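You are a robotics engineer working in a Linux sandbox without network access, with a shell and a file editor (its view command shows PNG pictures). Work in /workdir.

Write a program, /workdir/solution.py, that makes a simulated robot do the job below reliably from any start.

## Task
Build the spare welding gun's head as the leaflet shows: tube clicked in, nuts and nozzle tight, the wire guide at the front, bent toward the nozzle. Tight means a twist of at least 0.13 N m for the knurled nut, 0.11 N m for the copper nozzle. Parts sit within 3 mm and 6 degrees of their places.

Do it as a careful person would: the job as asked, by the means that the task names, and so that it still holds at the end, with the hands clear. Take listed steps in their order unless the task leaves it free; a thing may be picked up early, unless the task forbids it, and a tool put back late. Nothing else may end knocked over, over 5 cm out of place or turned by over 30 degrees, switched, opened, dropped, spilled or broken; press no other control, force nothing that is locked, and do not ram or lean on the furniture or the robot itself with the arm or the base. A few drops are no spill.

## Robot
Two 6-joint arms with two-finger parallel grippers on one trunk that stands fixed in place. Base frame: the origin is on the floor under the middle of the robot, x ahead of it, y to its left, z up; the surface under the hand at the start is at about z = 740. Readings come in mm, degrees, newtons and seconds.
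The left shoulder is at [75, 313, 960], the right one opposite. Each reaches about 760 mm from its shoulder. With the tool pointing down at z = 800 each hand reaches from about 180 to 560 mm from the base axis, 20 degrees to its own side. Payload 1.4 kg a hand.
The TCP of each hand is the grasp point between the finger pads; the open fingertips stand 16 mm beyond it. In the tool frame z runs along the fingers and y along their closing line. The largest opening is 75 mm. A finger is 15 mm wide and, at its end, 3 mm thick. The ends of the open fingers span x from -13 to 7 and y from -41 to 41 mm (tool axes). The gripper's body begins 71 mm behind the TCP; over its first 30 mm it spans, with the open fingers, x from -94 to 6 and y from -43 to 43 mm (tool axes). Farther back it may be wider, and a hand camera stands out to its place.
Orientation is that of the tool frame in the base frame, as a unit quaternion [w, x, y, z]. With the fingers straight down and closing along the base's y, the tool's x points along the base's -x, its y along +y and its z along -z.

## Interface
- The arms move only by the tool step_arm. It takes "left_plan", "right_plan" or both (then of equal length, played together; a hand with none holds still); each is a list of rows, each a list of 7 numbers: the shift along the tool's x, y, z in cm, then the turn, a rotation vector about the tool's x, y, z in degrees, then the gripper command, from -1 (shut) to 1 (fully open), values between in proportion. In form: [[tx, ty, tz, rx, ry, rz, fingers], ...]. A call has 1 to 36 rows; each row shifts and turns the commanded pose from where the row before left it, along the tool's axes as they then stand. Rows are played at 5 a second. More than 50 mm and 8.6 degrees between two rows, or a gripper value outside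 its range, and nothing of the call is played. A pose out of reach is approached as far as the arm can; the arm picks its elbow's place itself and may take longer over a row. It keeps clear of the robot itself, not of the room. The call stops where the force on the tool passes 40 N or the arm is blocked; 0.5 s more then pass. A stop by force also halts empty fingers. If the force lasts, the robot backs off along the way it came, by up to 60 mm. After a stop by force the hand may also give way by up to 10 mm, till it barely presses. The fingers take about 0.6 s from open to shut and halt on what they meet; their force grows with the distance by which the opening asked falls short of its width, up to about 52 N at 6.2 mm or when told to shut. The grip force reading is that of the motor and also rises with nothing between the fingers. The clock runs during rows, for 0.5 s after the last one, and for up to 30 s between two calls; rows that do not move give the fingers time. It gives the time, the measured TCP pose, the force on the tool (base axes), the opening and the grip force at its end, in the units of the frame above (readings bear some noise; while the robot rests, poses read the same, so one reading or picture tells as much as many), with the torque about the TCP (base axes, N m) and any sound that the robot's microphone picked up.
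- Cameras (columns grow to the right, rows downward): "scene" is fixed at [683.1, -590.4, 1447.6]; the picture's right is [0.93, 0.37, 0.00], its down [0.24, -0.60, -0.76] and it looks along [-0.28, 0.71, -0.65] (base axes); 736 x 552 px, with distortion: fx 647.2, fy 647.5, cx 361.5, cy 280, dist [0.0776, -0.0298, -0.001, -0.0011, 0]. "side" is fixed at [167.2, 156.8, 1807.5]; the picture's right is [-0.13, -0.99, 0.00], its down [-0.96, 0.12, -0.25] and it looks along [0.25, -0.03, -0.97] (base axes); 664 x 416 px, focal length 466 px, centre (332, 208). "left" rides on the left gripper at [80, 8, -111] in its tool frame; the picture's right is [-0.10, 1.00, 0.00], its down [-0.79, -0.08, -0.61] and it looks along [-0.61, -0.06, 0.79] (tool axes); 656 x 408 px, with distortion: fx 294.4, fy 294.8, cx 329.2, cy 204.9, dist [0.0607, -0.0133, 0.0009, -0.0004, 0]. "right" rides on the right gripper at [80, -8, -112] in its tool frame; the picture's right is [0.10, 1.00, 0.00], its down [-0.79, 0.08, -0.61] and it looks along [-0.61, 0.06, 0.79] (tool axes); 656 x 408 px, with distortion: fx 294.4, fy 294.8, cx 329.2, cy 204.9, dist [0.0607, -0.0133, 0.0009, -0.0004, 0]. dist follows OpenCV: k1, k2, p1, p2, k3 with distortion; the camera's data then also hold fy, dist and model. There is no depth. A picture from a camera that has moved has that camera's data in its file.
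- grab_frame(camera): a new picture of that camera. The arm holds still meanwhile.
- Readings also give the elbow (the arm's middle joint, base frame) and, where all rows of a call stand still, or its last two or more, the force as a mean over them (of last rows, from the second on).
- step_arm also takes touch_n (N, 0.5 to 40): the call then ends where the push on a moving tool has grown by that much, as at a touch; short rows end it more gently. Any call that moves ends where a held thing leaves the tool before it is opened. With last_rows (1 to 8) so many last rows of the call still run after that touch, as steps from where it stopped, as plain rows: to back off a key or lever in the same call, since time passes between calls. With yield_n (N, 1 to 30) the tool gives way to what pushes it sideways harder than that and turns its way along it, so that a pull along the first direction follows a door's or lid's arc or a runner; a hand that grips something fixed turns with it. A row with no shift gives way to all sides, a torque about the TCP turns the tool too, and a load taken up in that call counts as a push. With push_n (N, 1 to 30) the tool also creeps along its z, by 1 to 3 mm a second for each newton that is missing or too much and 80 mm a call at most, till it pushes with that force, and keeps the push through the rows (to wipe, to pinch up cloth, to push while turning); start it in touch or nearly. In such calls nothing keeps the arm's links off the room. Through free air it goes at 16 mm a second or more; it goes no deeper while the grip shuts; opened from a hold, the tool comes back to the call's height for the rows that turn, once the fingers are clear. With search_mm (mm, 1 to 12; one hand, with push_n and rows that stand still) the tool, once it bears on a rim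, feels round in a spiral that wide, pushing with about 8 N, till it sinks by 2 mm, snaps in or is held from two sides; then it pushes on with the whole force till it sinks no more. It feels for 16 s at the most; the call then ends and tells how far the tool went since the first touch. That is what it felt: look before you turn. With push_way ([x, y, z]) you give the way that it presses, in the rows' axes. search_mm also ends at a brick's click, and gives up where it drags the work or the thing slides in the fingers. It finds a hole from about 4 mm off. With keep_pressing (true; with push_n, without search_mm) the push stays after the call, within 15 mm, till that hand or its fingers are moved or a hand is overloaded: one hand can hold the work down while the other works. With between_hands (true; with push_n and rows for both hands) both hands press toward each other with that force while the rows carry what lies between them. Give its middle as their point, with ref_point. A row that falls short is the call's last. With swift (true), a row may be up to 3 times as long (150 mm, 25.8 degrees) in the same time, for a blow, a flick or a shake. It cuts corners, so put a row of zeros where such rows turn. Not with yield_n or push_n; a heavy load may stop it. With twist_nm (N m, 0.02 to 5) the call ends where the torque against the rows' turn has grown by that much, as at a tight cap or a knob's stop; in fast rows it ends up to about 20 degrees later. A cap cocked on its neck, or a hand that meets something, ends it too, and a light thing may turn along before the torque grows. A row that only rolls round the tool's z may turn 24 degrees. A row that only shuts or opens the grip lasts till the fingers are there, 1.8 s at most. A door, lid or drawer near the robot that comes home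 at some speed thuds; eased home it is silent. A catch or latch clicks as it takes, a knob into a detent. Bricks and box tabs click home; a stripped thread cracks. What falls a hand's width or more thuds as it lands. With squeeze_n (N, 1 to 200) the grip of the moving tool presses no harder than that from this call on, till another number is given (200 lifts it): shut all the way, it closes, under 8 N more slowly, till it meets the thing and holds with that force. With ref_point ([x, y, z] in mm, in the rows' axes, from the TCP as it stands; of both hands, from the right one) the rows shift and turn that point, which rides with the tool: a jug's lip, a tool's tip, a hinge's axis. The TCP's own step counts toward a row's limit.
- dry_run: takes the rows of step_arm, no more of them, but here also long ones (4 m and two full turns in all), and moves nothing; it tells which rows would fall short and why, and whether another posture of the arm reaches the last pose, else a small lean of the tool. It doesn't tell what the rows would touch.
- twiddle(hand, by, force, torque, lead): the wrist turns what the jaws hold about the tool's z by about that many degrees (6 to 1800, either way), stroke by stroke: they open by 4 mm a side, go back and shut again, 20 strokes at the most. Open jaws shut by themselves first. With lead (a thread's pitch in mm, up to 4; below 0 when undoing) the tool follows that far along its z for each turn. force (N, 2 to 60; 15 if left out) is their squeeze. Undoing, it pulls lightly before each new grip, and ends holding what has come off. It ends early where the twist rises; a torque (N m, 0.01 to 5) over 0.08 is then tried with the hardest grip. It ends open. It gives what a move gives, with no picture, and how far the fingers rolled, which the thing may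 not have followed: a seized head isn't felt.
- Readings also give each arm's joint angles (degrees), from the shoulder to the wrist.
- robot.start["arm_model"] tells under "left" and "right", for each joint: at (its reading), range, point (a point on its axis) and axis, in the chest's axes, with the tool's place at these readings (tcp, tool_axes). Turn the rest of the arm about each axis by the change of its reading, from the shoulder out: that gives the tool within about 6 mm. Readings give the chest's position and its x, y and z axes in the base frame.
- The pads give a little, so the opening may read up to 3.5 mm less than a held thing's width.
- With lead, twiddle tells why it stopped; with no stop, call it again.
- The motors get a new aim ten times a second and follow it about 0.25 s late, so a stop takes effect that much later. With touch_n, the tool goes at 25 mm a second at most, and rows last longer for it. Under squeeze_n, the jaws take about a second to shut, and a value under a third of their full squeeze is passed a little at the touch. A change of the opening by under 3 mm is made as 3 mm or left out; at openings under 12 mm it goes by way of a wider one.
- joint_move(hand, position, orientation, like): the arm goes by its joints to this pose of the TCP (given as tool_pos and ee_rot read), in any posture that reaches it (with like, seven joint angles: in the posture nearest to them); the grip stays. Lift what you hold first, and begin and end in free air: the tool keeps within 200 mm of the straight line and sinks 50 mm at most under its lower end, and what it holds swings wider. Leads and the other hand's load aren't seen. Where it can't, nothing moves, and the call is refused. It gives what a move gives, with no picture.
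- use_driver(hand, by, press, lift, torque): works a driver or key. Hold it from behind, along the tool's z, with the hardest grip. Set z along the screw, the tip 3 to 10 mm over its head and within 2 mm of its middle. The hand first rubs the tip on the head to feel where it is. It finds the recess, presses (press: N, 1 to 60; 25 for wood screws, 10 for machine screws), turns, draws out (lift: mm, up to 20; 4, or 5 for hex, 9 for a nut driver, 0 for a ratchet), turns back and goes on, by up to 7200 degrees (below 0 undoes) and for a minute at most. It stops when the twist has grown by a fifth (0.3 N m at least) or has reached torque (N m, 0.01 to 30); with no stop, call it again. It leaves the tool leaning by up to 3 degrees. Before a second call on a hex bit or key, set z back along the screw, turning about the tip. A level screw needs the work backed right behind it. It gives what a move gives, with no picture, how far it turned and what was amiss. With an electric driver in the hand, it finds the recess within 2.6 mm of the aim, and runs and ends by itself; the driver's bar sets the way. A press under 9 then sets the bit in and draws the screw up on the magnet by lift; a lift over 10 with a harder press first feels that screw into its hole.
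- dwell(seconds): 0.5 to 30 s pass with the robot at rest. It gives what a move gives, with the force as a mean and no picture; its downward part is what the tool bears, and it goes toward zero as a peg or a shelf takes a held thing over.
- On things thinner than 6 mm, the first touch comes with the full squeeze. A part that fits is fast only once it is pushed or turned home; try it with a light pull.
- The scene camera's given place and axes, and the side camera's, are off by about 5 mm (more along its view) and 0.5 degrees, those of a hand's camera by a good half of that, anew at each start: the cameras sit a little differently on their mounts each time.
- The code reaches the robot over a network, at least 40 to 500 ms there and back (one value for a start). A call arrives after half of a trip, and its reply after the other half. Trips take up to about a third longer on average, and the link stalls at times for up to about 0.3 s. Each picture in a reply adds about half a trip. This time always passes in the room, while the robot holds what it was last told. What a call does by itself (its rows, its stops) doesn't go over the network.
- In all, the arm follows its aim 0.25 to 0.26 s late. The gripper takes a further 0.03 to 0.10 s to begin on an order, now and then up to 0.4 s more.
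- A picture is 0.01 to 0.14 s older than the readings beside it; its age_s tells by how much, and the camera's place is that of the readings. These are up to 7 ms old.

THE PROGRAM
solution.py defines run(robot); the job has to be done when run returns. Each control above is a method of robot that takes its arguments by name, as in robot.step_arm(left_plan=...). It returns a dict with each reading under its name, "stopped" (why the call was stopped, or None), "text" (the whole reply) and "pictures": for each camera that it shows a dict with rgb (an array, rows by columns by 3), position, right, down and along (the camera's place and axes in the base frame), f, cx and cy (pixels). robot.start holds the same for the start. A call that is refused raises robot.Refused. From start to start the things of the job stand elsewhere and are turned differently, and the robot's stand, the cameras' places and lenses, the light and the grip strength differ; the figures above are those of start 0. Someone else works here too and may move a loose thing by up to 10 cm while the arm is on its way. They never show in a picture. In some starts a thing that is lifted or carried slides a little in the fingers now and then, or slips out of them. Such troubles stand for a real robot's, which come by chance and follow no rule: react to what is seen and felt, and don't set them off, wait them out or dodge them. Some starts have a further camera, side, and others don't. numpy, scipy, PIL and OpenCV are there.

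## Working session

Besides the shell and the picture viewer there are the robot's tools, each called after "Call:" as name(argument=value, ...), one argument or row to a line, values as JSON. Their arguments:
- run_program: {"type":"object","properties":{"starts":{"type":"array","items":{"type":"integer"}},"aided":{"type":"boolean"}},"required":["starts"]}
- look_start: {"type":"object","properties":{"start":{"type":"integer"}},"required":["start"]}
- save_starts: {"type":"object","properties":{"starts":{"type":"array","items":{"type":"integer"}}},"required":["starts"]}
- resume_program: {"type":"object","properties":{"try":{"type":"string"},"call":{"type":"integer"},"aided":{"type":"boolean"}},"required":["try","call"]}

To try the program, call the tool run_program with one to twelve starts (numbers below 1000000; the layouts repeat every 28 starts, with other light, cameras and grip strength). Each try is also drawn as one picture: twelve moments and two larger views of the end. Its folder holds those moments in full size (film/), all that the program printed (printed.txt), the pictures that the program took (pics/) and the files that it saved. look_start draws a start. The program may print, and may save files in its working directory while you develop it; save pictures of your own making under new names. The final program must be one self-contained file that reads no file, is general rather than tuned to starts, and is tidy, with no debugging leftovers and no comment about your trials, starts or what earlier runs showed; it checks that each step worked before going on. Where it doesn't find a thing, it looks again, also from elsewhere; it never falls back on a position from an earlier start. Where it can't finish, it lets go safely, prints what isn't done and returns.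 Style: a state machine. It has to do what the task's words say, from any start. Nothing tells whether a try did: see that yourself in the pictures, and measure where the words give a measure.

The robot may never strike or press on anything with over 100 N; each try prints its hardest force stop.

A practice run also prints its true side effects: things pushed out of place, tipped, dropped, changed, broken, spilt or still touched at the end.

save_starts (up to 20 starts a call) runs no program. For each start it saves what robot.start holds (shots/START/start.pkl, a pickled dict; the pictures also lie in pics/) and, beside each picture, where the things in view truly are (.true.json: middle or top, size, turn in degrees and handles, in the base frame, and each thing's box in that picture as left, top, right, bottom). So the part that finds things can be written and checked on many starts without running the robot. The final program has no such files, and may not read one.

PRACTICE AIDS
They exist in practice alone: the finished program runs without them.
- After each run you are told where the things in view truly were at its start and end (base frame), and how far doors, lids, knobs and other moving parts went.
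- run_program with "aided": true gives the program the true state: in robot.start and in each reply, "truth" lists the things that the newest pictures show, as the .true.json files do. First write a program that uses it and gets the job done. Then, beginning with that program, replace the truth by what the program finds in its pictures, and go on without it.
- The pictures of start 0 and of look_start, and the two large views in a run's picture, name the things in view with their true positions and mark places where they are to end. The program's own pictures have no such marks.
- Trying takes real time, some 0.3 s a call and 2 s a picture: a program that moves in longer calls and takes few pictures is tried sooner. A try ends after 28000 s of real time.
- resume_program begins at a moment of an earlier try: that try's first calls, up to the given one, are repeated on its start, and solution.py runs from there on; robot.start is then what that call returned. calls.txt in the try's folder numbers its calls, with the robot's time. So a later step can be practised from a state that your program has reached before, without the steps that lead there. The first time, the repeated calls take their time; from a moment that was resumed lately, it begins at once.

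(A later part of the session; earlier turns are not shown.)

```bash
cd /workdir; sed -n '/PLAN scale/,$p' runs/035_start21/trace.txt | cut -c1-200 | head -150
```

```text
[402] t=987 PLAN scale tube
  right width 15 open 33 skew 0 tilt 35->35 tcp [-1.2 -1.2 48.9] FIT at [249.7 -14.8 7.9] lean 0
[402] t=987 APPROACH scale tube
   v78 scal q0.82 c0.30 n91; guid q0.79 c0.99 n44; wire q0.77 c0.89 n70
[405] t=999 TAKE scale tube
[414] t=1011 FIT scale tube
  [418] hover  off [-4.5 -4.5 -0.3] rot [-0.7 -0.8 0.5] lead [2.6 2.6 2.8] F [3.1 2.7 0.9] v80 scal q0.73 c0.83 n87 [493.0, 71.0, 926.0] yaw 0.0 tilt 0 z [891.0, 962.0]
  [420] hover  off [-1.0 0.6 2.5] rot [0.1 0.0 -0.1] lead [1.9 1.6 2.9] F [6.5 6.1 2.2] v81 scal q0.73 c0.84 n86 [497.0, 67.0, 929.0] yaw -1.0 tilt 1 z [893.0, 965.0]
  [422] hover  off [1.4 -0.9 0.4] rot [-0.4 -0.5 -0.1] lead [1.1 2.4 6.2] F [2.2 2.5 0.1] v82 scal q0.78 c0.84 n88 [497.0, 65.0, 927.0] yaw -1.0 tilt 0 z [892.0, 963.0]
  [424] hover  off [-0.9 0.3 6.8] rot [-0.2 -0.2 0.1] lead [2.2 1.5 2.5] F [3.5 2.9 0.4] v83 scal q0.75 c0.83 n86 [498.0, 67.0, 934.0] yaw -1.0 tilt 1 z [898.0, 969.0]
  [425] land   off [0.1 0.0 -8.0] rot [-0.3 -0.2 0.1] lead [1.9 1.9 5.3] F [2.3 2.0 -0.4] 
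   [426] !! heard: snap
  [426] search off [-4.8 -0.0 -4.2] rot [1.8 2.0 0.6] lead [5.1 3.9 19.7] F [-0.4 0.0 11.2] 
  [427] resync off [-4.6 1.3 -1.5] rot [2.3 2.1 0.3] lead [-0.2 -0.9 -2.6] F [-4.8 -4.6 -0.9] 
[428] t=1053 CHECK scale tube
  inspect [-0.0 0.4 0.1 0.1 0.6 -0.0] v84 scal q0.71 c0.94 n90 [498.0, 67.0, 908.0] yaw -1.0 tilt 0 z [873.0, 944.0]
== checkpoint 8 call 429 t=1053.0 real=1644
[429] t=1053 NEXT_PART guide arm
[429] t=1053 PLAN guide arm
  right width 17.7 open 59 skew 45.0 tilt 40->40 tcp [-0.0 -40.5 18.6] FIT at [153.5 -58.8 -0.0] lean 0
[429] t=1053 APPROACH guide arm
   v85 gun q0.86 c0.65 n103; guid q0.79 c0.73 n150; copp q0.78 c0.96 n88; wire FAIL q0.45 c0.39 n90
[431] t=1073 TAKE guide arm
[440] t=1085 FIT guide arm
  [444] hover  off [0.1 -0.7 -2.8] rot [-0.4 -0.6 -0.2] lead [-2.7 2.3 8.9] F [4.7 6.9 1.4] v87 guid q0.82 c0.44 n63 [483.0, 67.0, 947.0] yaw -91.0 tilt 1 z [941.0, 953.0]
  [446] hover  off [-0.5 0.5 5.4] rot [-0.0 -0.4 -0.2] lead [-1.3 2.5 6.6] F [-2.4 -2.4 -1.7] v88 guid q0.83 c0.44 n65 [484.0, 68.0, 955.0] yaw -91.0 tilt 0 z [949.0, 961.0]
  [447] land   off [-0.3 0.2 -7.4] rot [-0.1 -0.6 -0.2] lead [-1.1 2.5 8.2] F [1.8 2.7 0.4] 
  [447] lower  off [-0.3 0.2 0.0] rot [-0.1 -0.6 -0.2] lead [-1.1 2.5 8.2] F [1.8 2.7 0.4] 
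  [448] lower  off [-0.3 0.2 -0.5] rot [-0.0 -0.4 -0.1] lead [-1.5 2.7 6.5] F [-0.3 0.7 -0.7] 
  [449] lower  off [-1.2 0.7 0.7] rot [0.1 -0.3 -0.1] lead [-0.9 2.3 5.4] F [2.6 2.1 0.0] 
  [450] lower  off [-0.8 -0.5 -0.3] rot [-0.0 -0.6 -0.1] lead [-1.5 3.6 6.3] F [-1.9 -3.9 -1.6] 
  [452] hover  off [-0.6 -0.5 2.8] rot [0.1 -0.0 -0.2] lead [-1.6 3.0 7.1] F [3.1 5.1 0.3] v89 guid q0.81 c0.41 n51 [483.0, 68.0, 899.0] yaw -91.0 tilt 1 z [893.0, 906.0]
  [453] land   off [-0.0 -0.4 -4.1] rot [-0.0 0.1 -0.2] lead [-1.3 4.3 6.8] F [-3.7 -4.1 -2.0] 
  [453] lower  off [-0.0 -0.4 0.0] rot [-0.0 0.1 -0.2] lead [-1.3 4.3 6.8] F [-3.7 -4.1 -2.0] 
  [454] lower  off [-0.5 -0.3 4.0] rot [-0.0 0.4 -0.1] lead [-1.1 4.3 3.7] F [0.0 1.5 1.3] 
[455] t=1114 CHECK guide arm
  inspect [-0.4 -0.1 0.3 0.3 0.0 -0.4] v90 guid q0.83 c0.52 n112 [483.0, 68.0, 885.0] yaw -90.0 tilt 0 z [879.0, 891.0]
== checkpoint 9 call 456 t=1114.1 real=1749
[456] t=1114 NEXT_PART copper nozzle
[456] t=1114 PLAN copper nozzle
  left width 22 open 40 skew 0 tilt 30->30 tcp [-8.4 -4.9 19.9] FIT at [200.4 -197.9 0.0] lean 0
[456] t=1114 APPROACH copper nozzle
   v91 copp q0.82 c0.95 n89; wire q0.77 c0.74 n124
[459] t=1125 TAKE copper nozzle
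[467] t=1135 FIT copper nozzle
  [471] hover  off [-5.0 1.9 1.6] rot [-0.2 -0.0 0.4] lead [2.8 1.8 5.3] F [-3.8 1.9 -2.2] v93 copp q0.77 c0.90 n59 [501.0, 72.0, 963.0] yaw -61.0 tilt 0 z [945.0, 981.0]
  [473] hover  off [-0.6 0.1 5.4] rot [-0.1 -0.2 0.3] lead [2.6 1.7 3.2] F [0.5 -1.3 -0.5] v94 copp q0.76 c0.91 n58 [500.0, 67.0, 966.0] yaw -61.0 tilt 0 z [948.0, 984.0]
  [474] land   off [-1.2 -0.2 -0.2] rot [0.1 -0.2 0.1] lead [3.6 2.5 -1.6] F [0.4 0.5 0.0] 
  [476] hover  off [-0.9 0.3 7.0] rot [0.2 -0.4 -0.1] lead [3.1 2.1 1.6] F [1.0 0.9 -0.3] v95 copp q0.74 c0.90 n55 [500.0, 68.0, 968.0] yaw -52.0 tilt 0 z [950.0, 986.0]
  [478] hover  off [-0.5 0.3 6.9] rot [0.1 -0.3 0.1] lead [3.3 1.7 -0.4] F [1.1 0.1 -0.1] v96 copp q0.76 c0.88 n55 [500.0, 67.0, 968.0] yaw -51.0 tilt 0 z [950.0, 986.0]
  [479] land   off [0.3 0.5 0.6] rot [0.4 -0.4 0.3] lead [2.9 1.7 -6.0] F [0.6 -0.6 3.8] 
  [481] hover  off [0.1 0.4 5.3] rot [0.1 -0.2 0.1] lead [3.8 1.5 1.0] F [1.1 -0.3 1.1] v97 copp q0.76 c0.90 n55 [500.0, 67.0, 967.0] yaw -52.0 tilt 0 z [948.0, 985.0]
  [483] hover  off [1.3 0.2 5.6] rot [0.1 -0.3 0.1] lead [3.3 1.6 0.1] F [3.2 -0.7 1.2] v98 copp q0.74 c0.92 n55 [500.0, 65.0, 967.0] yaw -52.0 tilt 1 z [949.0, 985.0]
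  [484] land   off [1.7 0.1 0.5] rot [0.4 -0.5 0.0] lead [3.2 1.6 -5.6] F [2.4 -0.5 4.4] 
  [486] hover  off [-0.7 0.0 5.2] rot [-0.2 -0.0 -0.0] lead [3.4 2.5 0.5] F [-0.9 2.2 -0.5] v99 copp q0.76 c0.91 n55 [500.0, 67.0, 966.0] yaw -52.0 tilt 1 z [948.0, 984.0]
  [487] land   off [-0.7 1.1 0.6] rot [0.3 -0.4 -0.1] lead [3.5 1.9 -5.2] F [1.7 -0.4 3.1] 
  [489] hover  off [-1.4 -1.9 3.4] rot [-0.4 -0.2 0.1] lead [4.8 2.4 1.9] F [0.8 -1.0 -0.2] v100 copp q0.76 c0.91 n55 [498.0, 68.0, 964.0] yaw -52.0 tilt 0 z [946.0, 982.0]
  [491] hover  off [1.7 -1.4 5.6] rot [0.2 0.3 0.0] lead [3.1 2.5 0.2] F [0.2 0.2 0.4] v101 copp q0.77 c0.91 n55 [498.0, 65.0, 967.0] yaw -52.0 tilt 1 z [949.0, 985.0]
  [493] hover  off [1.5 -0.4 4.4] rot [0.2 -0.3 -0.1] lead [1.9 1.7 0.3] F [1.0 0.4 0.4] v102 copp q0.78 c0.89 n55 [499.0, 65.0, 966.0] yaw -52.0 tilt 1 z [947.0, 984.0]
  [495] hover  off [-0.6 -0.8 3.7] rot [-0.0 -0.2 0.0] lead [3.2 1.4 0.8] F [0.9 0.5 0.9] v103 copp q0.74 c0.91 n55 [499.0, 67.0, 965.0] yaw -52.0 tilt 1 z [947.0, 983.0]
  [496] land   off [-0.6 -1.4 -3.1] rot [-0.1 -0.2 0.1] lead [3.5 1.9 -1.2] F [3.4 -0.5 1.9] 
  [497] turned off [0.2 -1.0 3.8] rot [1.6 -1.0 -10.6] lead [3.0 3.4 -19.0] F [-2.9 2.2 6.1] 
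  [498] eased  off [-0.5 -0.9 4.8] rot [0.2 -0.1 -11.4] lead [3.2 2.7 3.9] F [-3.8 1.2 -4.0] 
[499] t=1193 CHECK copper nozzle
  inspect [-0.2 0.3 4.4 0.1 0.3 -0.0] v104 copp q0.79 c0.92 n88 [498.0, 67.0, 958.0] yaw -64.0 tilt 0 z [940.0, 976.0]
== checkpoint 9s call 500 t=1192.6 real=1925
[500] t=1193 SCREW copper nozzle
  screwing left arc 120.0 tilt 50 tip -1.5
  [510] stroke 0.1 -> 120 False calls 2 gap 20.9 M 0.03 F [-3.0 0.5 -1.6] off [-2.0 -0.4 -0.2]
  [514] stroke 0.1 -> 120 False calls 4 gap 19.8 M 0.0 F [2.9 0.5 0.6] off [1.3 -1.0 0.9]
  [517] stroke 0.1 -> 120 False calls 3 gap 20.5 M 0.03 F [-3.0 0.5 -0.1] off [0.6 0.1 -0.7]
  [520] stroke 0.1 -> 120 False calls 3 gap 20.7 M 0.06 F [-3.0 0.5 -0.1] off [1.0 -0.2 0.8]
  [523] stroke 0.1 -> 120 False calls 3 gap 19.8 M 0.07 F [-3.0 0.0 -1.1] off [0.6 -0.5 -0.4]
  [526] stroke 0.1 -> 120 False calls 3 gap 20.7 M 0.07 F [-8.7 1.3 -0.6] off [2.5 -0.7 -0.6]
  [531] stroke 0.1 -> 120 False calls 5 gap 20.7 M 0.04 F [-3.2 0.0 -0.1] off [-0.6 -0.0 0.2]
  [534] stroke 0.1 -> 120 False calls 3 gap 19.8 M 0.03 F [-3.4 0.3 0.1] off [1.3 -0.4 1.4]
  [537] stroke 0.1 -> 120 False calls 3 gap 20.7 M 0.03 F [1.7 1.0 -0.5] off [1.5 -0.7 0.9]
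  [540] stroke 0.1 -> 120 False calls 3 gap 19.8 M 0.04 F [-4.2 0.5 -0.6] off [1.7 -0.6 0.4]
  [544] stroke 0.1 -> 120 False calls 4 gap 20.5 M 0.04 F [-2.9 0.0 -0.5] off [0.7 -0.1 -0.7]
  [547] stroke 0.1 -> 120 False calls 3 gap 20.7 M 0.06 F [-4.9 0.6 0.0] off [0.4 0.0 0.8]
   [550] stopped: stopped in row 3 (left hand): the torque grew by the amount asked (c=m)
  [550] stroke 0.1 -> 10 True calls 3 gap 19.6 M -0.07 F [-3.0 3.3 0.4] off [-0.6 0.6 -0.0]
   [554] stopped: stopped in row 5 (left hand): the torque grew by the amount asked (c=m)
  [554] stroke 0.2 -> 27 True calls 4 gap 19.6 M -0.09 F [-1.2 2.8 0.2] off [-0.5 1.6 -0.9]
   [557] stopped: stopped in row 3 (left hand): the torque grew by the amount asked (c=m)
  [557] stroke 0.13 -> 1 True calls 3 gap 20.7 M -0.06 F [-3.7 2.9 -2.3] off [-1.9 1.9 0.7]
[558] t=1381 CHECK copper nozzle
  inspect [0.2 -0.2 0.2 0.2 0.2 -0.0] v106 copp q0.78 c0.88 n71 [498.0, 67.0, 954.0] yaw -68.0 tilt 0 z [936.0, 972.0]
== checkpoint 10 call 559 t=1380.6 real=2337
[559] t=1381 NEXT_PART wire guide
[559] t=1381 PLAN wire guide
  right width 12.5 open 30 skew 0 tilt 35->35 tcp [-0.0 -8.5 37.7] FIT at [253.0 60.0 8.4] lean 0
[559] t=1381 APPROACH wire guide
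   v107 wire q0.69 c0.82 n128
[562] t=1389 TAKE wire guide
[571] t=1400 FIT wire guide
  [575] hover  off [0.6 -2.9 -1.5] rot [0.3 -0.4 -0.2] lead [0.3 -2.0 4.1] F [6.0 7.0 2.3] v109 wire q0.70 c0.87 n76 [469.0, 68.0, 940.0] yaw -91.0 tilt 1 z [888.0, 992.0]
  [577] hover  off [-1.4 -2.3 2.2] rot [0.7 -0.5 0.2] lead [0.7 -1.3 5.3] F [2.3 3.2 0.3] v110 wire q0.68 c0.85 n76 [470.0, 70.0, 943.0] yaw -90.0 tilt 1 z [891.0, 995.0]
  [579] hover  off [-0.8 0.4 5.8] rot [1.1 0.2 -0.2] lead [1.1 -2.5 3.6] F [-4.2 -4.4 -3.1] v111 wire q0.75 c0.85 n76 [474.0, 69.0, 946.0] yaw -90.0 tilt 1 z [894.0, 998.0]
  [580] land   off [0.9 -0.7 -4.3] rot [0.2 0.1 -0.2] lead [-0.2 -0.8 2.0] F [0.9 1.2 0.2] 
  [581] search off [1.8 0.5 -0.1] rot [0.5 2.8 2.7] lead [-2.5 -1.5 15.9] F [-2.1 4.1 10.9] 
  [582] resync off [0.3 -1.0 2.7] rot [0.5 3.1 3.0] lead [1.3 1.6 -2.7] F [5.7 6.0 2.9] 
  [583] pull   off [2.2 -1.7 20.4] rot [0.3 2.7 2.9] lead [-0.3 2.3 1.6] F [-1.9 -0.7 -1.1] 
  [586] hover  off [-0.9 0.0 2.7] rot [-0.2 -0.3 -0.7] lead [1.6 1.1 2.1] F [4.7 6.2 1.4] v112 wire q0.70 c0.85 n74 [475.0, 69.0, 942.0] yaw -91.0 tilt 3 z [890.0, 994.0]
  [588] hover  off [2.8 0.1 2.2] rot [0.4 -0.5 -0.4] lead [-0.5 1.6 3.8] F [-1.2 -1.0 -0.8] v113 wire q0.70 c0.89 n76 [475.0, 65.0, 942.0] yaw -90.0 tilt 3 z [889.0, 994.0]
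  [590] hover  off [1.3 0.6 4.2] rot [0.7 0.1 -0.1] lead [-0.3 0.6 2.8] F [1.7 0.8 -0.3] v114 wire q0.73 c0.88 n76 [476.0, 66.0, 944.0] yaw -90.0 tilt 3 z [891.0, 996.0]
  [591] land   off [1.6 0.1 0.8] rot [0.8 0.4 -0.1] lead [-0.6 1.9 -2.8] F [-3.5 -2.7 0.0] 
  [592] search off [-2.1 4.3 16.2] rot [8.7 9.9 0.2] lead [-2.4 3.6 1.0] F [0.9 1.2 7.7] 
  [593] resync off [-2.9 6.1 18.8] rot [9.1 10.2 0.1] lead [0.6 -1.5 -2.6] F [-4.7 -4.9 -0.9] 
  [596] hover  off [-1.9 -2.1 1.4] rot [-0.2 -0.3 0.1] lead [-0.3 1.8 4.5] F [1.5 3.4 0.6] v115 wire q0.68 c0.84 n76 [474.0, 70.0, 940.0] yaw -90.0 tilt 4 z [888.0, 993.0]
  [598] hover  off [-0.8 -1.5 2.1] rot [0.2 -0.4 0.1] lead [0.1 3.4 6.0] F [3.0 2.5 0.6] v116 wire q0.68 c0.83 n75 [476.0, 69.0, 941.0] yaw -90.0 tilt 4 z [888.0, 993.0]
  [600] hover  off [-1.4 1.0 6.0] rot [0.5 0.1 -0.0] lead [0.4 2.6 3.8] F [0.5 1.8 0.5] v117 wire q0.64 c0.85 n75 [478.0, 69.0, 944.0] yaw -90.0 tilt 4 z [891.0, 997.0]
  [601] land   off [-1.3 1.6 2.1] rot [0.8 0.7 0.0] lead [0.2 2.7 -3.6] F [1.0 2.6 2.5] 
  [602] search off [-4.0 5.6 17.6] rot [7.9 8.8 0.1] lead [-1.9 4.2 -0.2] F [1.1 1.7 7.8] 
  [603] resync off [-4.4 7.5 20.4] rot [8.4 9.1 -0.1] lead [0.2 -1.6 -2.7] F [-4.1 -4.2 -0.7] 
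  [606] hover  off [-1.5 -4.2 2.0] rot [-0.1 -0.1 0.1] lead [0.1 2.1 3.7] F [2.3 1.3 -0.4] v118 wire q0.72 c0.83 n74 [474.0, 70.0, 940.0] yaw -90.0 tilt 5 z [887.0, 993.0]
  [608] hover  off [0.8 -3.2 0.8] rot [0.0 -0.3 0.3] lead [-1.0 3.1 6.3] F [2.8 4.7 1.7] v119 wire q0.70 c0.88 n75 [475.0, 67.0, 939.0] yaw -90.0 tilt 5 z [886.0, 991.0]
  [610] hover  off [-0.3 -1.0 2.9] rot [0.1 -0.3 -0.2] lead [0.1 1.9 6.3] F [1.8 3.0 0.9] v120 wire q0.65 c0.86 n75 [478.0, 68.0, 941.0] yaw -90.0 tilt 6 z [888.0, 994.0]
  [611] land   off [-0.3 -0.6 2.3] rot [0.5 0.1 -0.1] lead [-0.2 2.6 -0.8] F [2.0 3.3 4.1] 
  [612] search off [-3.5 3.6 17.5] rot [8.1 9.1 -0.2] lead [-2.6 4.2 3.2] F [0.6 1.2 8.9] 
  [613] resync off [-4.4 5.0 20.5] rot [8.5 9.4 -0.3] lead [0.7 -1.1 -3.0] F [-2.9 -2.5 -0.6] 
[614] TROUBLE the wire guide does not go in
[614] t=1536 RECOVER wire guide
[617] t=1540 SET_DOWN wire guide
[624] t=1553 PLAN wire guide
  right width 12.5 open 30 skew 0 tilt 30->60 tcp [13.1 -0.0 34.3] FIT at [-115.0 -135.0 42.7] lean 90
[624] t=1553 APPROACH wire guide
   [625] !! heard: thud
[626] TROUBLE the wire guide is not where it was
[626] t=1556 RECOVER wire guide
[629] t=1561 CHECK wire guide
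  inspect [-0.2 0.3 -3.7 -0.4 -0.5 0.1] v126 wire q0.68 c0.33 n88 [583.0, 123.0, 755.0] yaw -91.0 tilt 90 z [740.0, 770.0]
[636] TROUBLE the wire guide does not sit in its place
[636] t=1574 RECOVER wire guide
[639] t=1579 PLAN wire guide
  left width 12.5 open 30 skew 0 tilt 30->31 tcp [-0.0 -1.7 28.0] FIT at [-1.0 -35.1 128.8] lean 0
[639] t=1579 APPROACH wire guide
[642] TROUBLE the wire guide is not where it was
[642] t=1589 RECOVER wire guide
[645] t=1594 PLAN wire guide
[645] t=1594 FIND wire guide
[647] t=1598 PLAN wire guide
  left width 12.5 open 30 skew 0 tilt 30->60 tcp [-12.9 0.0 38.7] FIT at [-54.2 129.0 6.1] lean 90
[647] t=1598 APPROACH wire guide
   v129 gun q0.81 c0.37 n28; coll q0.84 c0.84 n30; focu q0.83 c0.87 n28; wire q0.69 c0.75 n97
[649] t=1607 TAKE wire guide
[657] t=1617 FIT wire guide
[657] TROUBLE no clear way for the left arm
[657] t=1617 RECOVER wire guide
[660] t=1630 SET_DOWN wire guide
```

```bash
cd /workdir; sed -n '/PLAN front/,$p' runs/035_start14/trace.txt | cut -c1-230 | head -50; echo; sed -n '/PLAN front/,/PLAN knurled/p' runs/035_start3/trace.txt | cut -c1-150 | head -48
```

```text
[135] t=226 PLAN front plate
  left width 40 open 58 skew 0.0 tilt 40->40 tcp [-11.8 0.0 18.6] FIT at [-311.9 26.0 -0.2] lean 0
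[135] t=226 APPROACH front plate
   v37 gun q0.81 c0.29 n42; fron q0.83 c0.93 n147
[138] t=234 TAKE front plate
[146] t=243 FIT front plate
  [150] hover  off [-2.1 0.0 0.1] rot [-0.5 0.5 -0.1] lead [5.0 -0.5 9.0] F [-7.8 4.4 -2.6] v39 fron q0.87 c0.63 n112 [498.0, -80.0, 900.0] yaw 90.0 tilt 1 z [888.0, 913.0]
  [152] hover  off [-0.7 -1.2 -0.4] rot [-0.5 0.2 -0.1] lead [4.5 0.9 11.5] F [3.8 -2.0 -0.1] v40 fron q0.87 c0.65 n112 [497.0, -81.0, 900.0] yaw 90.0 tilt 1 z [888.0, 912.0]
  [154] hover  off [0.6 -0.8 6.3] rot [-0.1 -0.2 0.1] lead [3.9 1.4 8.3] F [5.1 -3.2 -0.4] v41 fron q0.87 c0.64 n112 [497.0, -82.0, 907.0] yaw 90.0 tilt 0 z [894.0, 919.0]
  [156] hover  off [0.5 -0.5 3.2] rot [-0.3 -0.1 -0.2] lead [3.9 0.7 10.0] F [4.4 -2.7 0.2] v42 fron q0.87 c0.64 n112 [497.0, -83.0, 903.0] yaw 90.0 tilt 0 z [891.0, 915.0]
  [157] land   off [1.0 -0.7 -4.7] rot [-0.2 -0.2 -0.1] lead [3.1 2.1 9.6] F [3.3 -1.0 -0.8] 
  [158] lower  off [-1.5 0.0 7.7] rot [3.5 -3.1 -0.2] lead [0.5 -3.3 2.8] F [1.4 -1.2 0.1] 
  [159] lower  off [0.2 -0.5 5.2] rot [5.4 -4.9 0.4] lead [-1.2 -2.9 5.2] F [3.6 -2.5 -1.0] 
  [160] lower  off [-0.2 0.3 6.2] rot [0.1 -0.5 0.2] lead [4.6 1.6 3.8] F [-9.6 6.7 -2.1] 
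  [161] lower  off [1.7 -1.0 6.1] rot [4.6 3.3 0.7] lead [8.6 -2.9 3.8] F [5.1 -0.2 1.5] 
  [162] lower  off [4.7 5.5 0.8] rot [-3.2 2.2 0.5] lead [2.4 -2.7 7.7] F [-1.8 1.8 0.9] 
[163] t=279 CHECK front plate
  inspect [-0.0 0.6 -12.7 -2.6 1.5 0.5] v43 fron q0.87 c0.67 n109 [498.0, -82.0, 879.0] yaw 91.0 tilt 0 z [867.0, 891.0]
[164] TROUBLE the front plate does not sit in its place
[164] t=279 RECOVER front plate
[167] t=285 PLAN front plate
  right width 40 open 58 skew 0.0 tilt 32->30 tcp [1.7 -0.0 5.0] FIT at [-0.0 0.6 114.3] lean 3
[167] t=285 APPROACH front plate
[170] TROUBLE the front plate is not where it was
[170] t=296 RECOVER front plate
[173] t=302 PLAN front plate
[173] t=302 FIND front plate
[185] t=323 PLAN front plate
  right width 40 open 61 skew 12.0 tilt 50->50 tcp [4.3 0.0 5.0] STAGE [-160.0 -45.0] at [-33.8 103.0 23.8] lean 180
[185] t=323 APPROACH front plate
[185] TROUBLE no clear way for the right arm
[185] t=323 RECOVER front plate
[188] t=342 PLAN front plate
  right width 40 open 61 skew 12.0 tilt 50->50 tcp [4.3 0.0 5.0] STAGE [-160.0 -45.0] at [-33.8 103.0 23.8] lean 180
[188] t=342 APPROACH front plate
[188] TROUBLE no clear way for the right arm
[188] t=342 RECOVER front plate
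[191] t=358 PLAN front plate
  right width 40 open 61 skew 12.0 tilt 50->50 tcp [4.3 0.0 5.0] STAGE [-160.0 -45.0] at [-33.8 103.0 23.8] lean 180
[191] t=358 APPROACH front plate
[191] TROUBLE no clear way for the right arm
[191] t=358 RECOVER front plate
[194] t=374 PLAN front plate
  right width 40 open 61 skew 12.0 tilt 50->50 tcp [4.3 0.0 5.0] STAGE [-160.0 -45.0] at [-33.8 103.0 23.8] lean 180
[194] t=374 APPROACH front plate
[196] TROUBLE the front plate is not where it was
[196] t=391 RECOVER front plate
[199] t=396 PLAN front plate
[199] t=396 FIND front plate
[201] t=401 PLAN front plate

[140] t=212 PLAN front plate
  left width 40 open 58 skew 0.0 tilt 30->30 tcp [-8.7 0.0 19.3] FIT at [-169.9 43.7 -0.3] lean 0
[140] t=212 APPROACH front plate
   v39 gun q0.84 c0.96 n34; fron q0.84 c0.93 n153; knur q0.76 c0.98 n78
[142] t=218 TAKE front plate
[150] t=228 FIT front plate
  [154] hover  off [-0.6 -0.2 -2.9] rot [-0.6 0.4 0.1] lead [2.7 0.8 4.5] F [0.6 0.7 -0.1] v41 fron q0.86 c0.66 n133 [498.0, 18.0, 897.0] yaw 90.0 til
  [156] hover  off [-0.9 -0.0 -1.5] rot [-0.4 0.3 -0.1] lead [3.1 0.7 7.8] F [3.0 -1.2 -0.1] v42 fron q0.85 c0.66 n133 [498.0, 18.0, 899.0] yaw 90.0 t
  [158] hover  off [-0.5 0.3 5.2] rot [-0.1 0.1 0.0] lead [3.1 0.5 5.1] F [3.7 -1.4 -0.1] v43 fron q0.87 c0.67 n133 [498.0, 18.0, 905.0] yaw 90.0 tilt
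  [159] land   off [0.1 -0.2 -5.0] rot [-0.1 0.1 0.0] lead [3.1 0.7 5.1] F [2.5 -0.3 -0.9] 
  [160] lower  off [-1.4 0.2 11.1] rot [4.4 -3.2 0.0] lead [-0.5 -4.7 -5.7] F [2.2 -0.6 2.1] 
  [161] lower  off [-0.9 0.4 2.6] rot [5.4 -4.6 0.6] lead [-1.4 -5.0 2.8] F [2.2 -1.5 -1.0] 
  [162] lower  off [0.9 0.1 7.0] rot [0.2 -0.9 0.2] lead [2.9 0.8 -1.7] F [-3.0 2.7 -0.8] 
  [163] lower  off [1.3 -0.7 9.0] rot [4.8 3.5 0.9] lead [7.8 -4.0 -3.9] F [9.5 -1.6 2.3] 
  [164] lower  off [1.0 -0.1 8.6] rot [-4.6 4.0 0.9] lead [8.0 6.3 -3.4] F [2.1 0.8 3.0] 
  [165] lower  off [-0.1 0.2 9.8] rot [5.5 -4.9 0.9] lead [-2.1 -4.7 -4.5] F [1.3 -0.4 2.5] 
  [166] lower  off [-1.7 1.1 8.6] rot [-4.0 -4.3 0.6] lead [-0.7 5.2 -3.4] F [2.0 -1.7 1.8] 
  [167] lower  off [1.6 -0.8 7.7] rot [4.7 3.5 1.0] lead [7.5 -3.9 -2.6] F [2.8 3.0 1.3] 
  [168] lower  off [1.0 -0.1 8.5] rot [-4.7 4.1 0.8] lead [7.8 6.2 -3.4] F [-4.5 3.9 -0.8] 
  [169] lower  off [0.1 0.2 10.0] rot [5.5 -4.9 0.9] lead [-2.3 -4.7 -4.7] F [3.0 -0.7 1.9] 
  [170] lower  off [-1.7 1.3 8.2] rot [-4.2 -4.3 0.6] lead [-0.7 5.0 -3.0] F [0.3 -0.6 2.3] 
  [171] lower  off [1.5 -0.7 8.1] rot [4.8 3.6 0.8] lead [7.5 -4.0 -3.0] F [3.0 1.5 2.2] 
  [172] lower  off [1.1 0.0 8.3] rot [-4.8 4.0 0.9] lead [7.8 6.1 -3.2] F [-7.6 5.1 -0.4] 
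  [173] lower  off [-0.7 0.6 9.7] rot [5.3 -4.9 1.0] lead [-1.5 -5.2 -4.3] F [2.8 -0.1 0.5] 
  [174] lower  off [-1.7 1.3 8.3] rot [-4.1 -4.2 0.6] lead [-0.7 5.0 -3.1] F [0.4 -1.4 2.5] 
  [175] lower  off [1.7 -0.8 7.8] rot [4.8 3.5 0.8] lead [7.4 -3.9 -2.7] F [1.6 2.3 1.5] 
  [176] lower  off [1.3 0.1 8.9] rot [-4.7 3.8 0.8] lead [7.7 6.0 -3.8] F [3.0 0.9 2.7] 
  [177] lower  off [0.4 -0.0 10.1] rot [5.4 -5.0 0.8] lead [-2.5 -4.5 -4.8] F [4.8 -1.0 2.0] 
  [178] lower  off [-1.5 1.1 8.9] rot [-4.0 -4.4 0.8] lead [-0.8 5.3 -3.7] F [2.0 -0.8 3.3] 
  [179] lower  off [1.4 -0.8 7.8] rot [4.8 3.4 0.9] lead [7.7 -3.9 -2.7] F [3.6 1.0 3.1] 
  [180] lower  off [1.3 0.1 8.6] rot [-4.6 3.9 0.8] lead [7.6 6.1 -3.5] F [5.1 0.3 3.4] 
  [181] lower  off [0.4 -0.1 9.8] rot [5.5 -5.1 0.8] lead [-2.5 -4.4 -4.5] F [7.2 -2.9 2.1] 
  [182] lower  off [-1.8 1.2 8.1] rot [-4.3 -4.3 0.5] lead [-0.6 5.0 -2.8] F [1.5 -0.2 2.6] 
  [183] lower  off [1.7 -0.6 8.2] rot [4.7 3.3 0.9] lead [7.4 -4.1 -3.0] F [3.7 1.4 2.0] 
[184] TROUBLE the front plate sticks on its way down
[184] t=350 RECOVER front plate
[187] t=354 SET_DOWN front plate
[193] t=363 PLAN front plate
  left width 40 open 58 skew 0.0 tilt 30->30 tcp [-8.7 0.0 19.3] FIT at [-145.0 -120.0 -0.1] lean 0
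[193] t=363 APPROACH front plate
   v45 gun q0.87 c0.49 n80; fron q0.84 c0.75 n153; knur q0.82 c0.53 n91; knur q0.82 c0.72 n86; guid q0.84 c0.62 n163; copp q0.87 c0.85 n86
[195] t=366 TAKE front plate
[202] t=374 FIT front plate
  [206] hover  off [-1.0 -0.2 -2.2] rot [-0.3 0.3 0.1] lead [2.6 1.0 5.0] F [1.9 -1.8 -0.4] v47 fron q0.87 c0.65 n133 [498.0, 18.0, 898.0] yaw 90.0 ti
  [208] hover  off [-0.2 0.6 4.8] rot [-0.1 0.2 0.2] lead [2.5 0.4 2.6] F [2.9 -2.1 0.2] v48 fron q0.87 c0.67 n134 [498.0, 18.0, 905.0] yaw 90.0 tilt 
  [209] land   off [-0.0 -0.4 -8.6] rot [-0.3 0.3 0.1] lead [2.6 1.2 6.1] F [2.4 -1.5 0.1] 
  [210] lower  off [-1.5 1.1 1.6] rot [4.0 -2.4 0.1] lead [-1.1 -5.1 1.1] F [2.5 -1.9 -0.3] 
  [211] lower  off [0.0 -0.7 2.2] rot [0.2 -0.3 -0.0] lead [2.9 1.7 0.4] F [-6.6 3.4 -2.0] 
```

```bash
cd /workdir; sed -n '/PLAN scale/,$p' runs/035_start3/trace.txt | cut -c1-200 | grep -v hover | head -70
```

```text
[462] t=1036 PLAN scale tube
  right width 15 open 33 skew 0 tilt 30->30 tcp [1.7 -0.4 49.0] FIT at [249.7 -15.1 7.9] lean 0
[462] t=1036 APPROACH scale tube
   v83 gun q0.88 c0.91 n71; scal q0.75 c0.62 n92; copp q0.81 c0.97 n41; wire q0.69 c0.91 n122
[464] t=1042 TAKE scale tube
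[472] t=1051 FIT scale tube
  [481] land   off [-0.0 0.7 -5.1] rot [-0.0 0.1 0.1] lead [0.7 2.8 4.8] F [2.9 2.5 0.5] 
  [482] search off [-0.8 2.9 -1.9] rot [1.3 2.8 1.1] lead [-0.5 2.2 20.2] F [-2.4 -0.9 10.1] 
  [483] resync off [-1.4 1.9 0.1] rot [1.3 2.9 1.3] lead [0.5 1.0 -2.0] F [-3.2 -2.6 -0.1] 
  [484] pull   off [-0.6 0.9 18.8] rot [1.0 2.6 1.2] lead [0.1 2.1 1.4] F [-1.6 -2.0 -2.1] 
  [488] land   off [-0.4 1.3 -6.6] rot [-0.0 0.1 -0.2] lead [1.6 0.9 3.3] F [3.2 1.5 0.1] 
  [489] search off [-1.6 3.0 -1.2] rot [1.4 2.6 0.6] lead [1.0 0.7 16.1] F [-0.3 0.4 9.2] 
  [490] resync off [-2.7 2.0 1.1] rot [1.4 2.6 0.9] lead [1.1 1.0 -2.4] F [2.1 2.3 1.9] 
  [491] pull   off [-0.9 1.8 20.0] rot [1.3 2.4 0.8] lead [-0.5 1.3 0.7] F [-2.2 -2.7 -1.4] 
  [497] land   off [-1.3 1.2 -6.3] rot [-0.4 -0.2 -0.1] lead [1.2 1.2 3.9] F [1.8 1.1 -0.8] 
  [498] search off [-1.6 2.8 -1.3] rot [1.1 2.3 0.7] lead [-0.5 1.2 17.1] F [-1.3 -0.2 9.2] 
  [499] resync off [-2.1 2.2 1.0] rot [1.1 2.5 1.0] lead [0.3 0.5 -2.3] F [2.4 3.3 2.2] 
  [500] pull   off [-0.9 0.8 17.9] rot [0.8 2.2 0.9] lead [-0.5 1.9 2.8] F [-1.1 -0.5 -0.8] 
  [509] land   off [-0.3 0.6 -6.3] rot [0.4 0.1 -0.1] lead [0.2 0.2 3.3] F [-1.5 -0.5 -1.3] 
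  [510] search off [-1.9 2.0 -1.5] rot [1.9 2.5 0.6] lead [-0.1 0.4 16.9] F [-1.8 -0.3 9.7] 
  [511] resync off [-2.9 1.1 0.9] rot [2.0 2.6 0.8] lead [1.0 1.0 -2.4] F [3.9 3.2 2.2] 
  [512] pull   off [-1.4 0.9 17.7] rot [1.7 2.5 0.7] lead [-0.4 1.2 2.8] F [3.9 3.7 0.3] 
[513] TROUBLE the scale tube does not go in
[513] t=1174 RECOVER scale tube
[516] t=1177 SET_DOWN scale tube
[523] t=1188 PLAN scale tube
  left width 15 open 33 skew 0 tilt 64->30 tcp [-1.2 -1.2 51.0] FIT at [-160.0 -120.0 42.7] lean 90
[523] t=1188 APPROACH scale tube
[526] TROUBLE the scale tube is not where it was
[526] t=1195 RECOVER scale tube
[529] t=1199 CHECK scale tube
  inspect [-2.7 -0.3 -0.4 0.5 -1.4 -0.0] v97 scal q0.56 c0.96 n58 [405.0, 133.0, 748.0] yaw -13.0 tilt 90 z [738.0, 757.0]
[534] TROUBLE the scale tube does not sit in its place
[534] t=1206 RECOVER scale tube
[537] t=1211 PLAN scale tube
  left width 15 open 33 skew 0 tilt 31->30 tcp [-0.0 -1.7 49.0] FIT at [-2.5 1.7 132.3] lean 1
[537] t=1211 APPROACH scale tube
[540] TROUBLE the scale tube is not where it was
[540] t=1217 RECOVER scale tube
[543] t=1222 PLAN scale tube
[543] t=1222 FIND scale tube
   [555] stopped: stopped in row 2 (right hand): the arm was blocked (forearm on the robot's body) (c=m)
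[555] TROUBLE the left arm was stopped on its way
[555] t=1244 RECOVER scale tube
[558] t=1248 PLAN scale tube
[558] t=1248 FIND scale tube
   [560] stopped: stopped in row 8 (right hand): the arm was blocked (hand on something outside) (c=m)
[560] TROUBLE the right arm was stopped on its way
[560] t=1253 RECOVER scale tube
[563] t=1256 PLAN scale tube
[563] t=1256 FIND scale tube
[626] TROUBLE the scale tube was not found
[626] t=1309 RECOVER scale tube
[627] TROUBLE joint_move was refused: it found no way there; nothing moved
[627] t=1309 RECOVER scale tube
[628] TROUBLE joint_move was refused: it found no way there; nothing moved
[628] t=1309 GIVE_UP scale tube
[628] t=1309 FINISH scale tube
```

```bash
cd /workdir; ls; wc -l src/* dev/*; cat dev/mk.sh
```

```text
dev
pics
runs
shots
solution.py
src
start0
tmp
   157 src/a_geometry.py
   326 src/b_shapes.py
   164 src/c_vision.py
   299 src/d_world.py
   221 src/e_motion.py
   202 src/f_parts.py
   157 src/g_looking.py
   213 src/h_hands.py
   189 src/i_job.py
    12 dev/NOTES.md
     7 dev/a1.py
     5 dev/a2.py
    13 dev/a3.py
    80 dev/base.py
    33 dev/c1.py
    12 dev/c2.py
    15 dev/c3.py
    12 dev/c4.py
    32 dev/c5.py
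    24 dev/c6.py
    25 dev/c7.py
    94 dev/devtail.py
    43 dev/e1.py
    33 dev/e2.py
    24 dev/e3.py
    38 dev/f1.py
    34 dev/f2.py
    13 dev/fr1.py
    18 dev/fr2.py
     2 dev/full.py
    87 dev/geo.py
    11 dev/k1.py
     8 dev/k2.py
    11 dev/k3.py
    14 dev/k4.py
    27 dev/kinfit.py
     8 dev/l1.py
     6 dev/l2.py
    19 dev/l3.py
    29 dev/ledge.py
     8 dev/lg.py
    53 dev/lib.py
     3 dev/mk.sh
    38 dev/mock.py
    11 dev/n1.py
    27 dev/n2.py
    26 dev/n3.py
    15 dev/n4.py
    16 dev/n5.py
    15 dev/n6.py
    12 dev/p1.py
    18 dev/p2.py
    12 dev/p3.py
    17 dev/s1.py
    35 dev/show.py
    15 dev/t1.py
    27 dev/t2.py
    11 dev/t3.py
   110 dev/vis0.py
    26 dev/w1.py
    35 dev/w2.py
    25 dev/w3.py
     6 dev/w4.py
    29 dev/x1.py
    11 dev/x2.py
    33 dev/x3.py
    13 dev/x4.py
    19 dev/x5.py
    12 dev/x6.py
    14 dev/x7.py
  3409 total
#!/bin/bash
# mk.sh [tail.py]: solution.py = src/*.py + devtail + tail
cd /workdir; cat src/*.py ${1:+dev/devtail.py dev/$1} > solution.py; python -c "import ast;ast.parse(open('solution.py').read())" && wc -l solution.py
```

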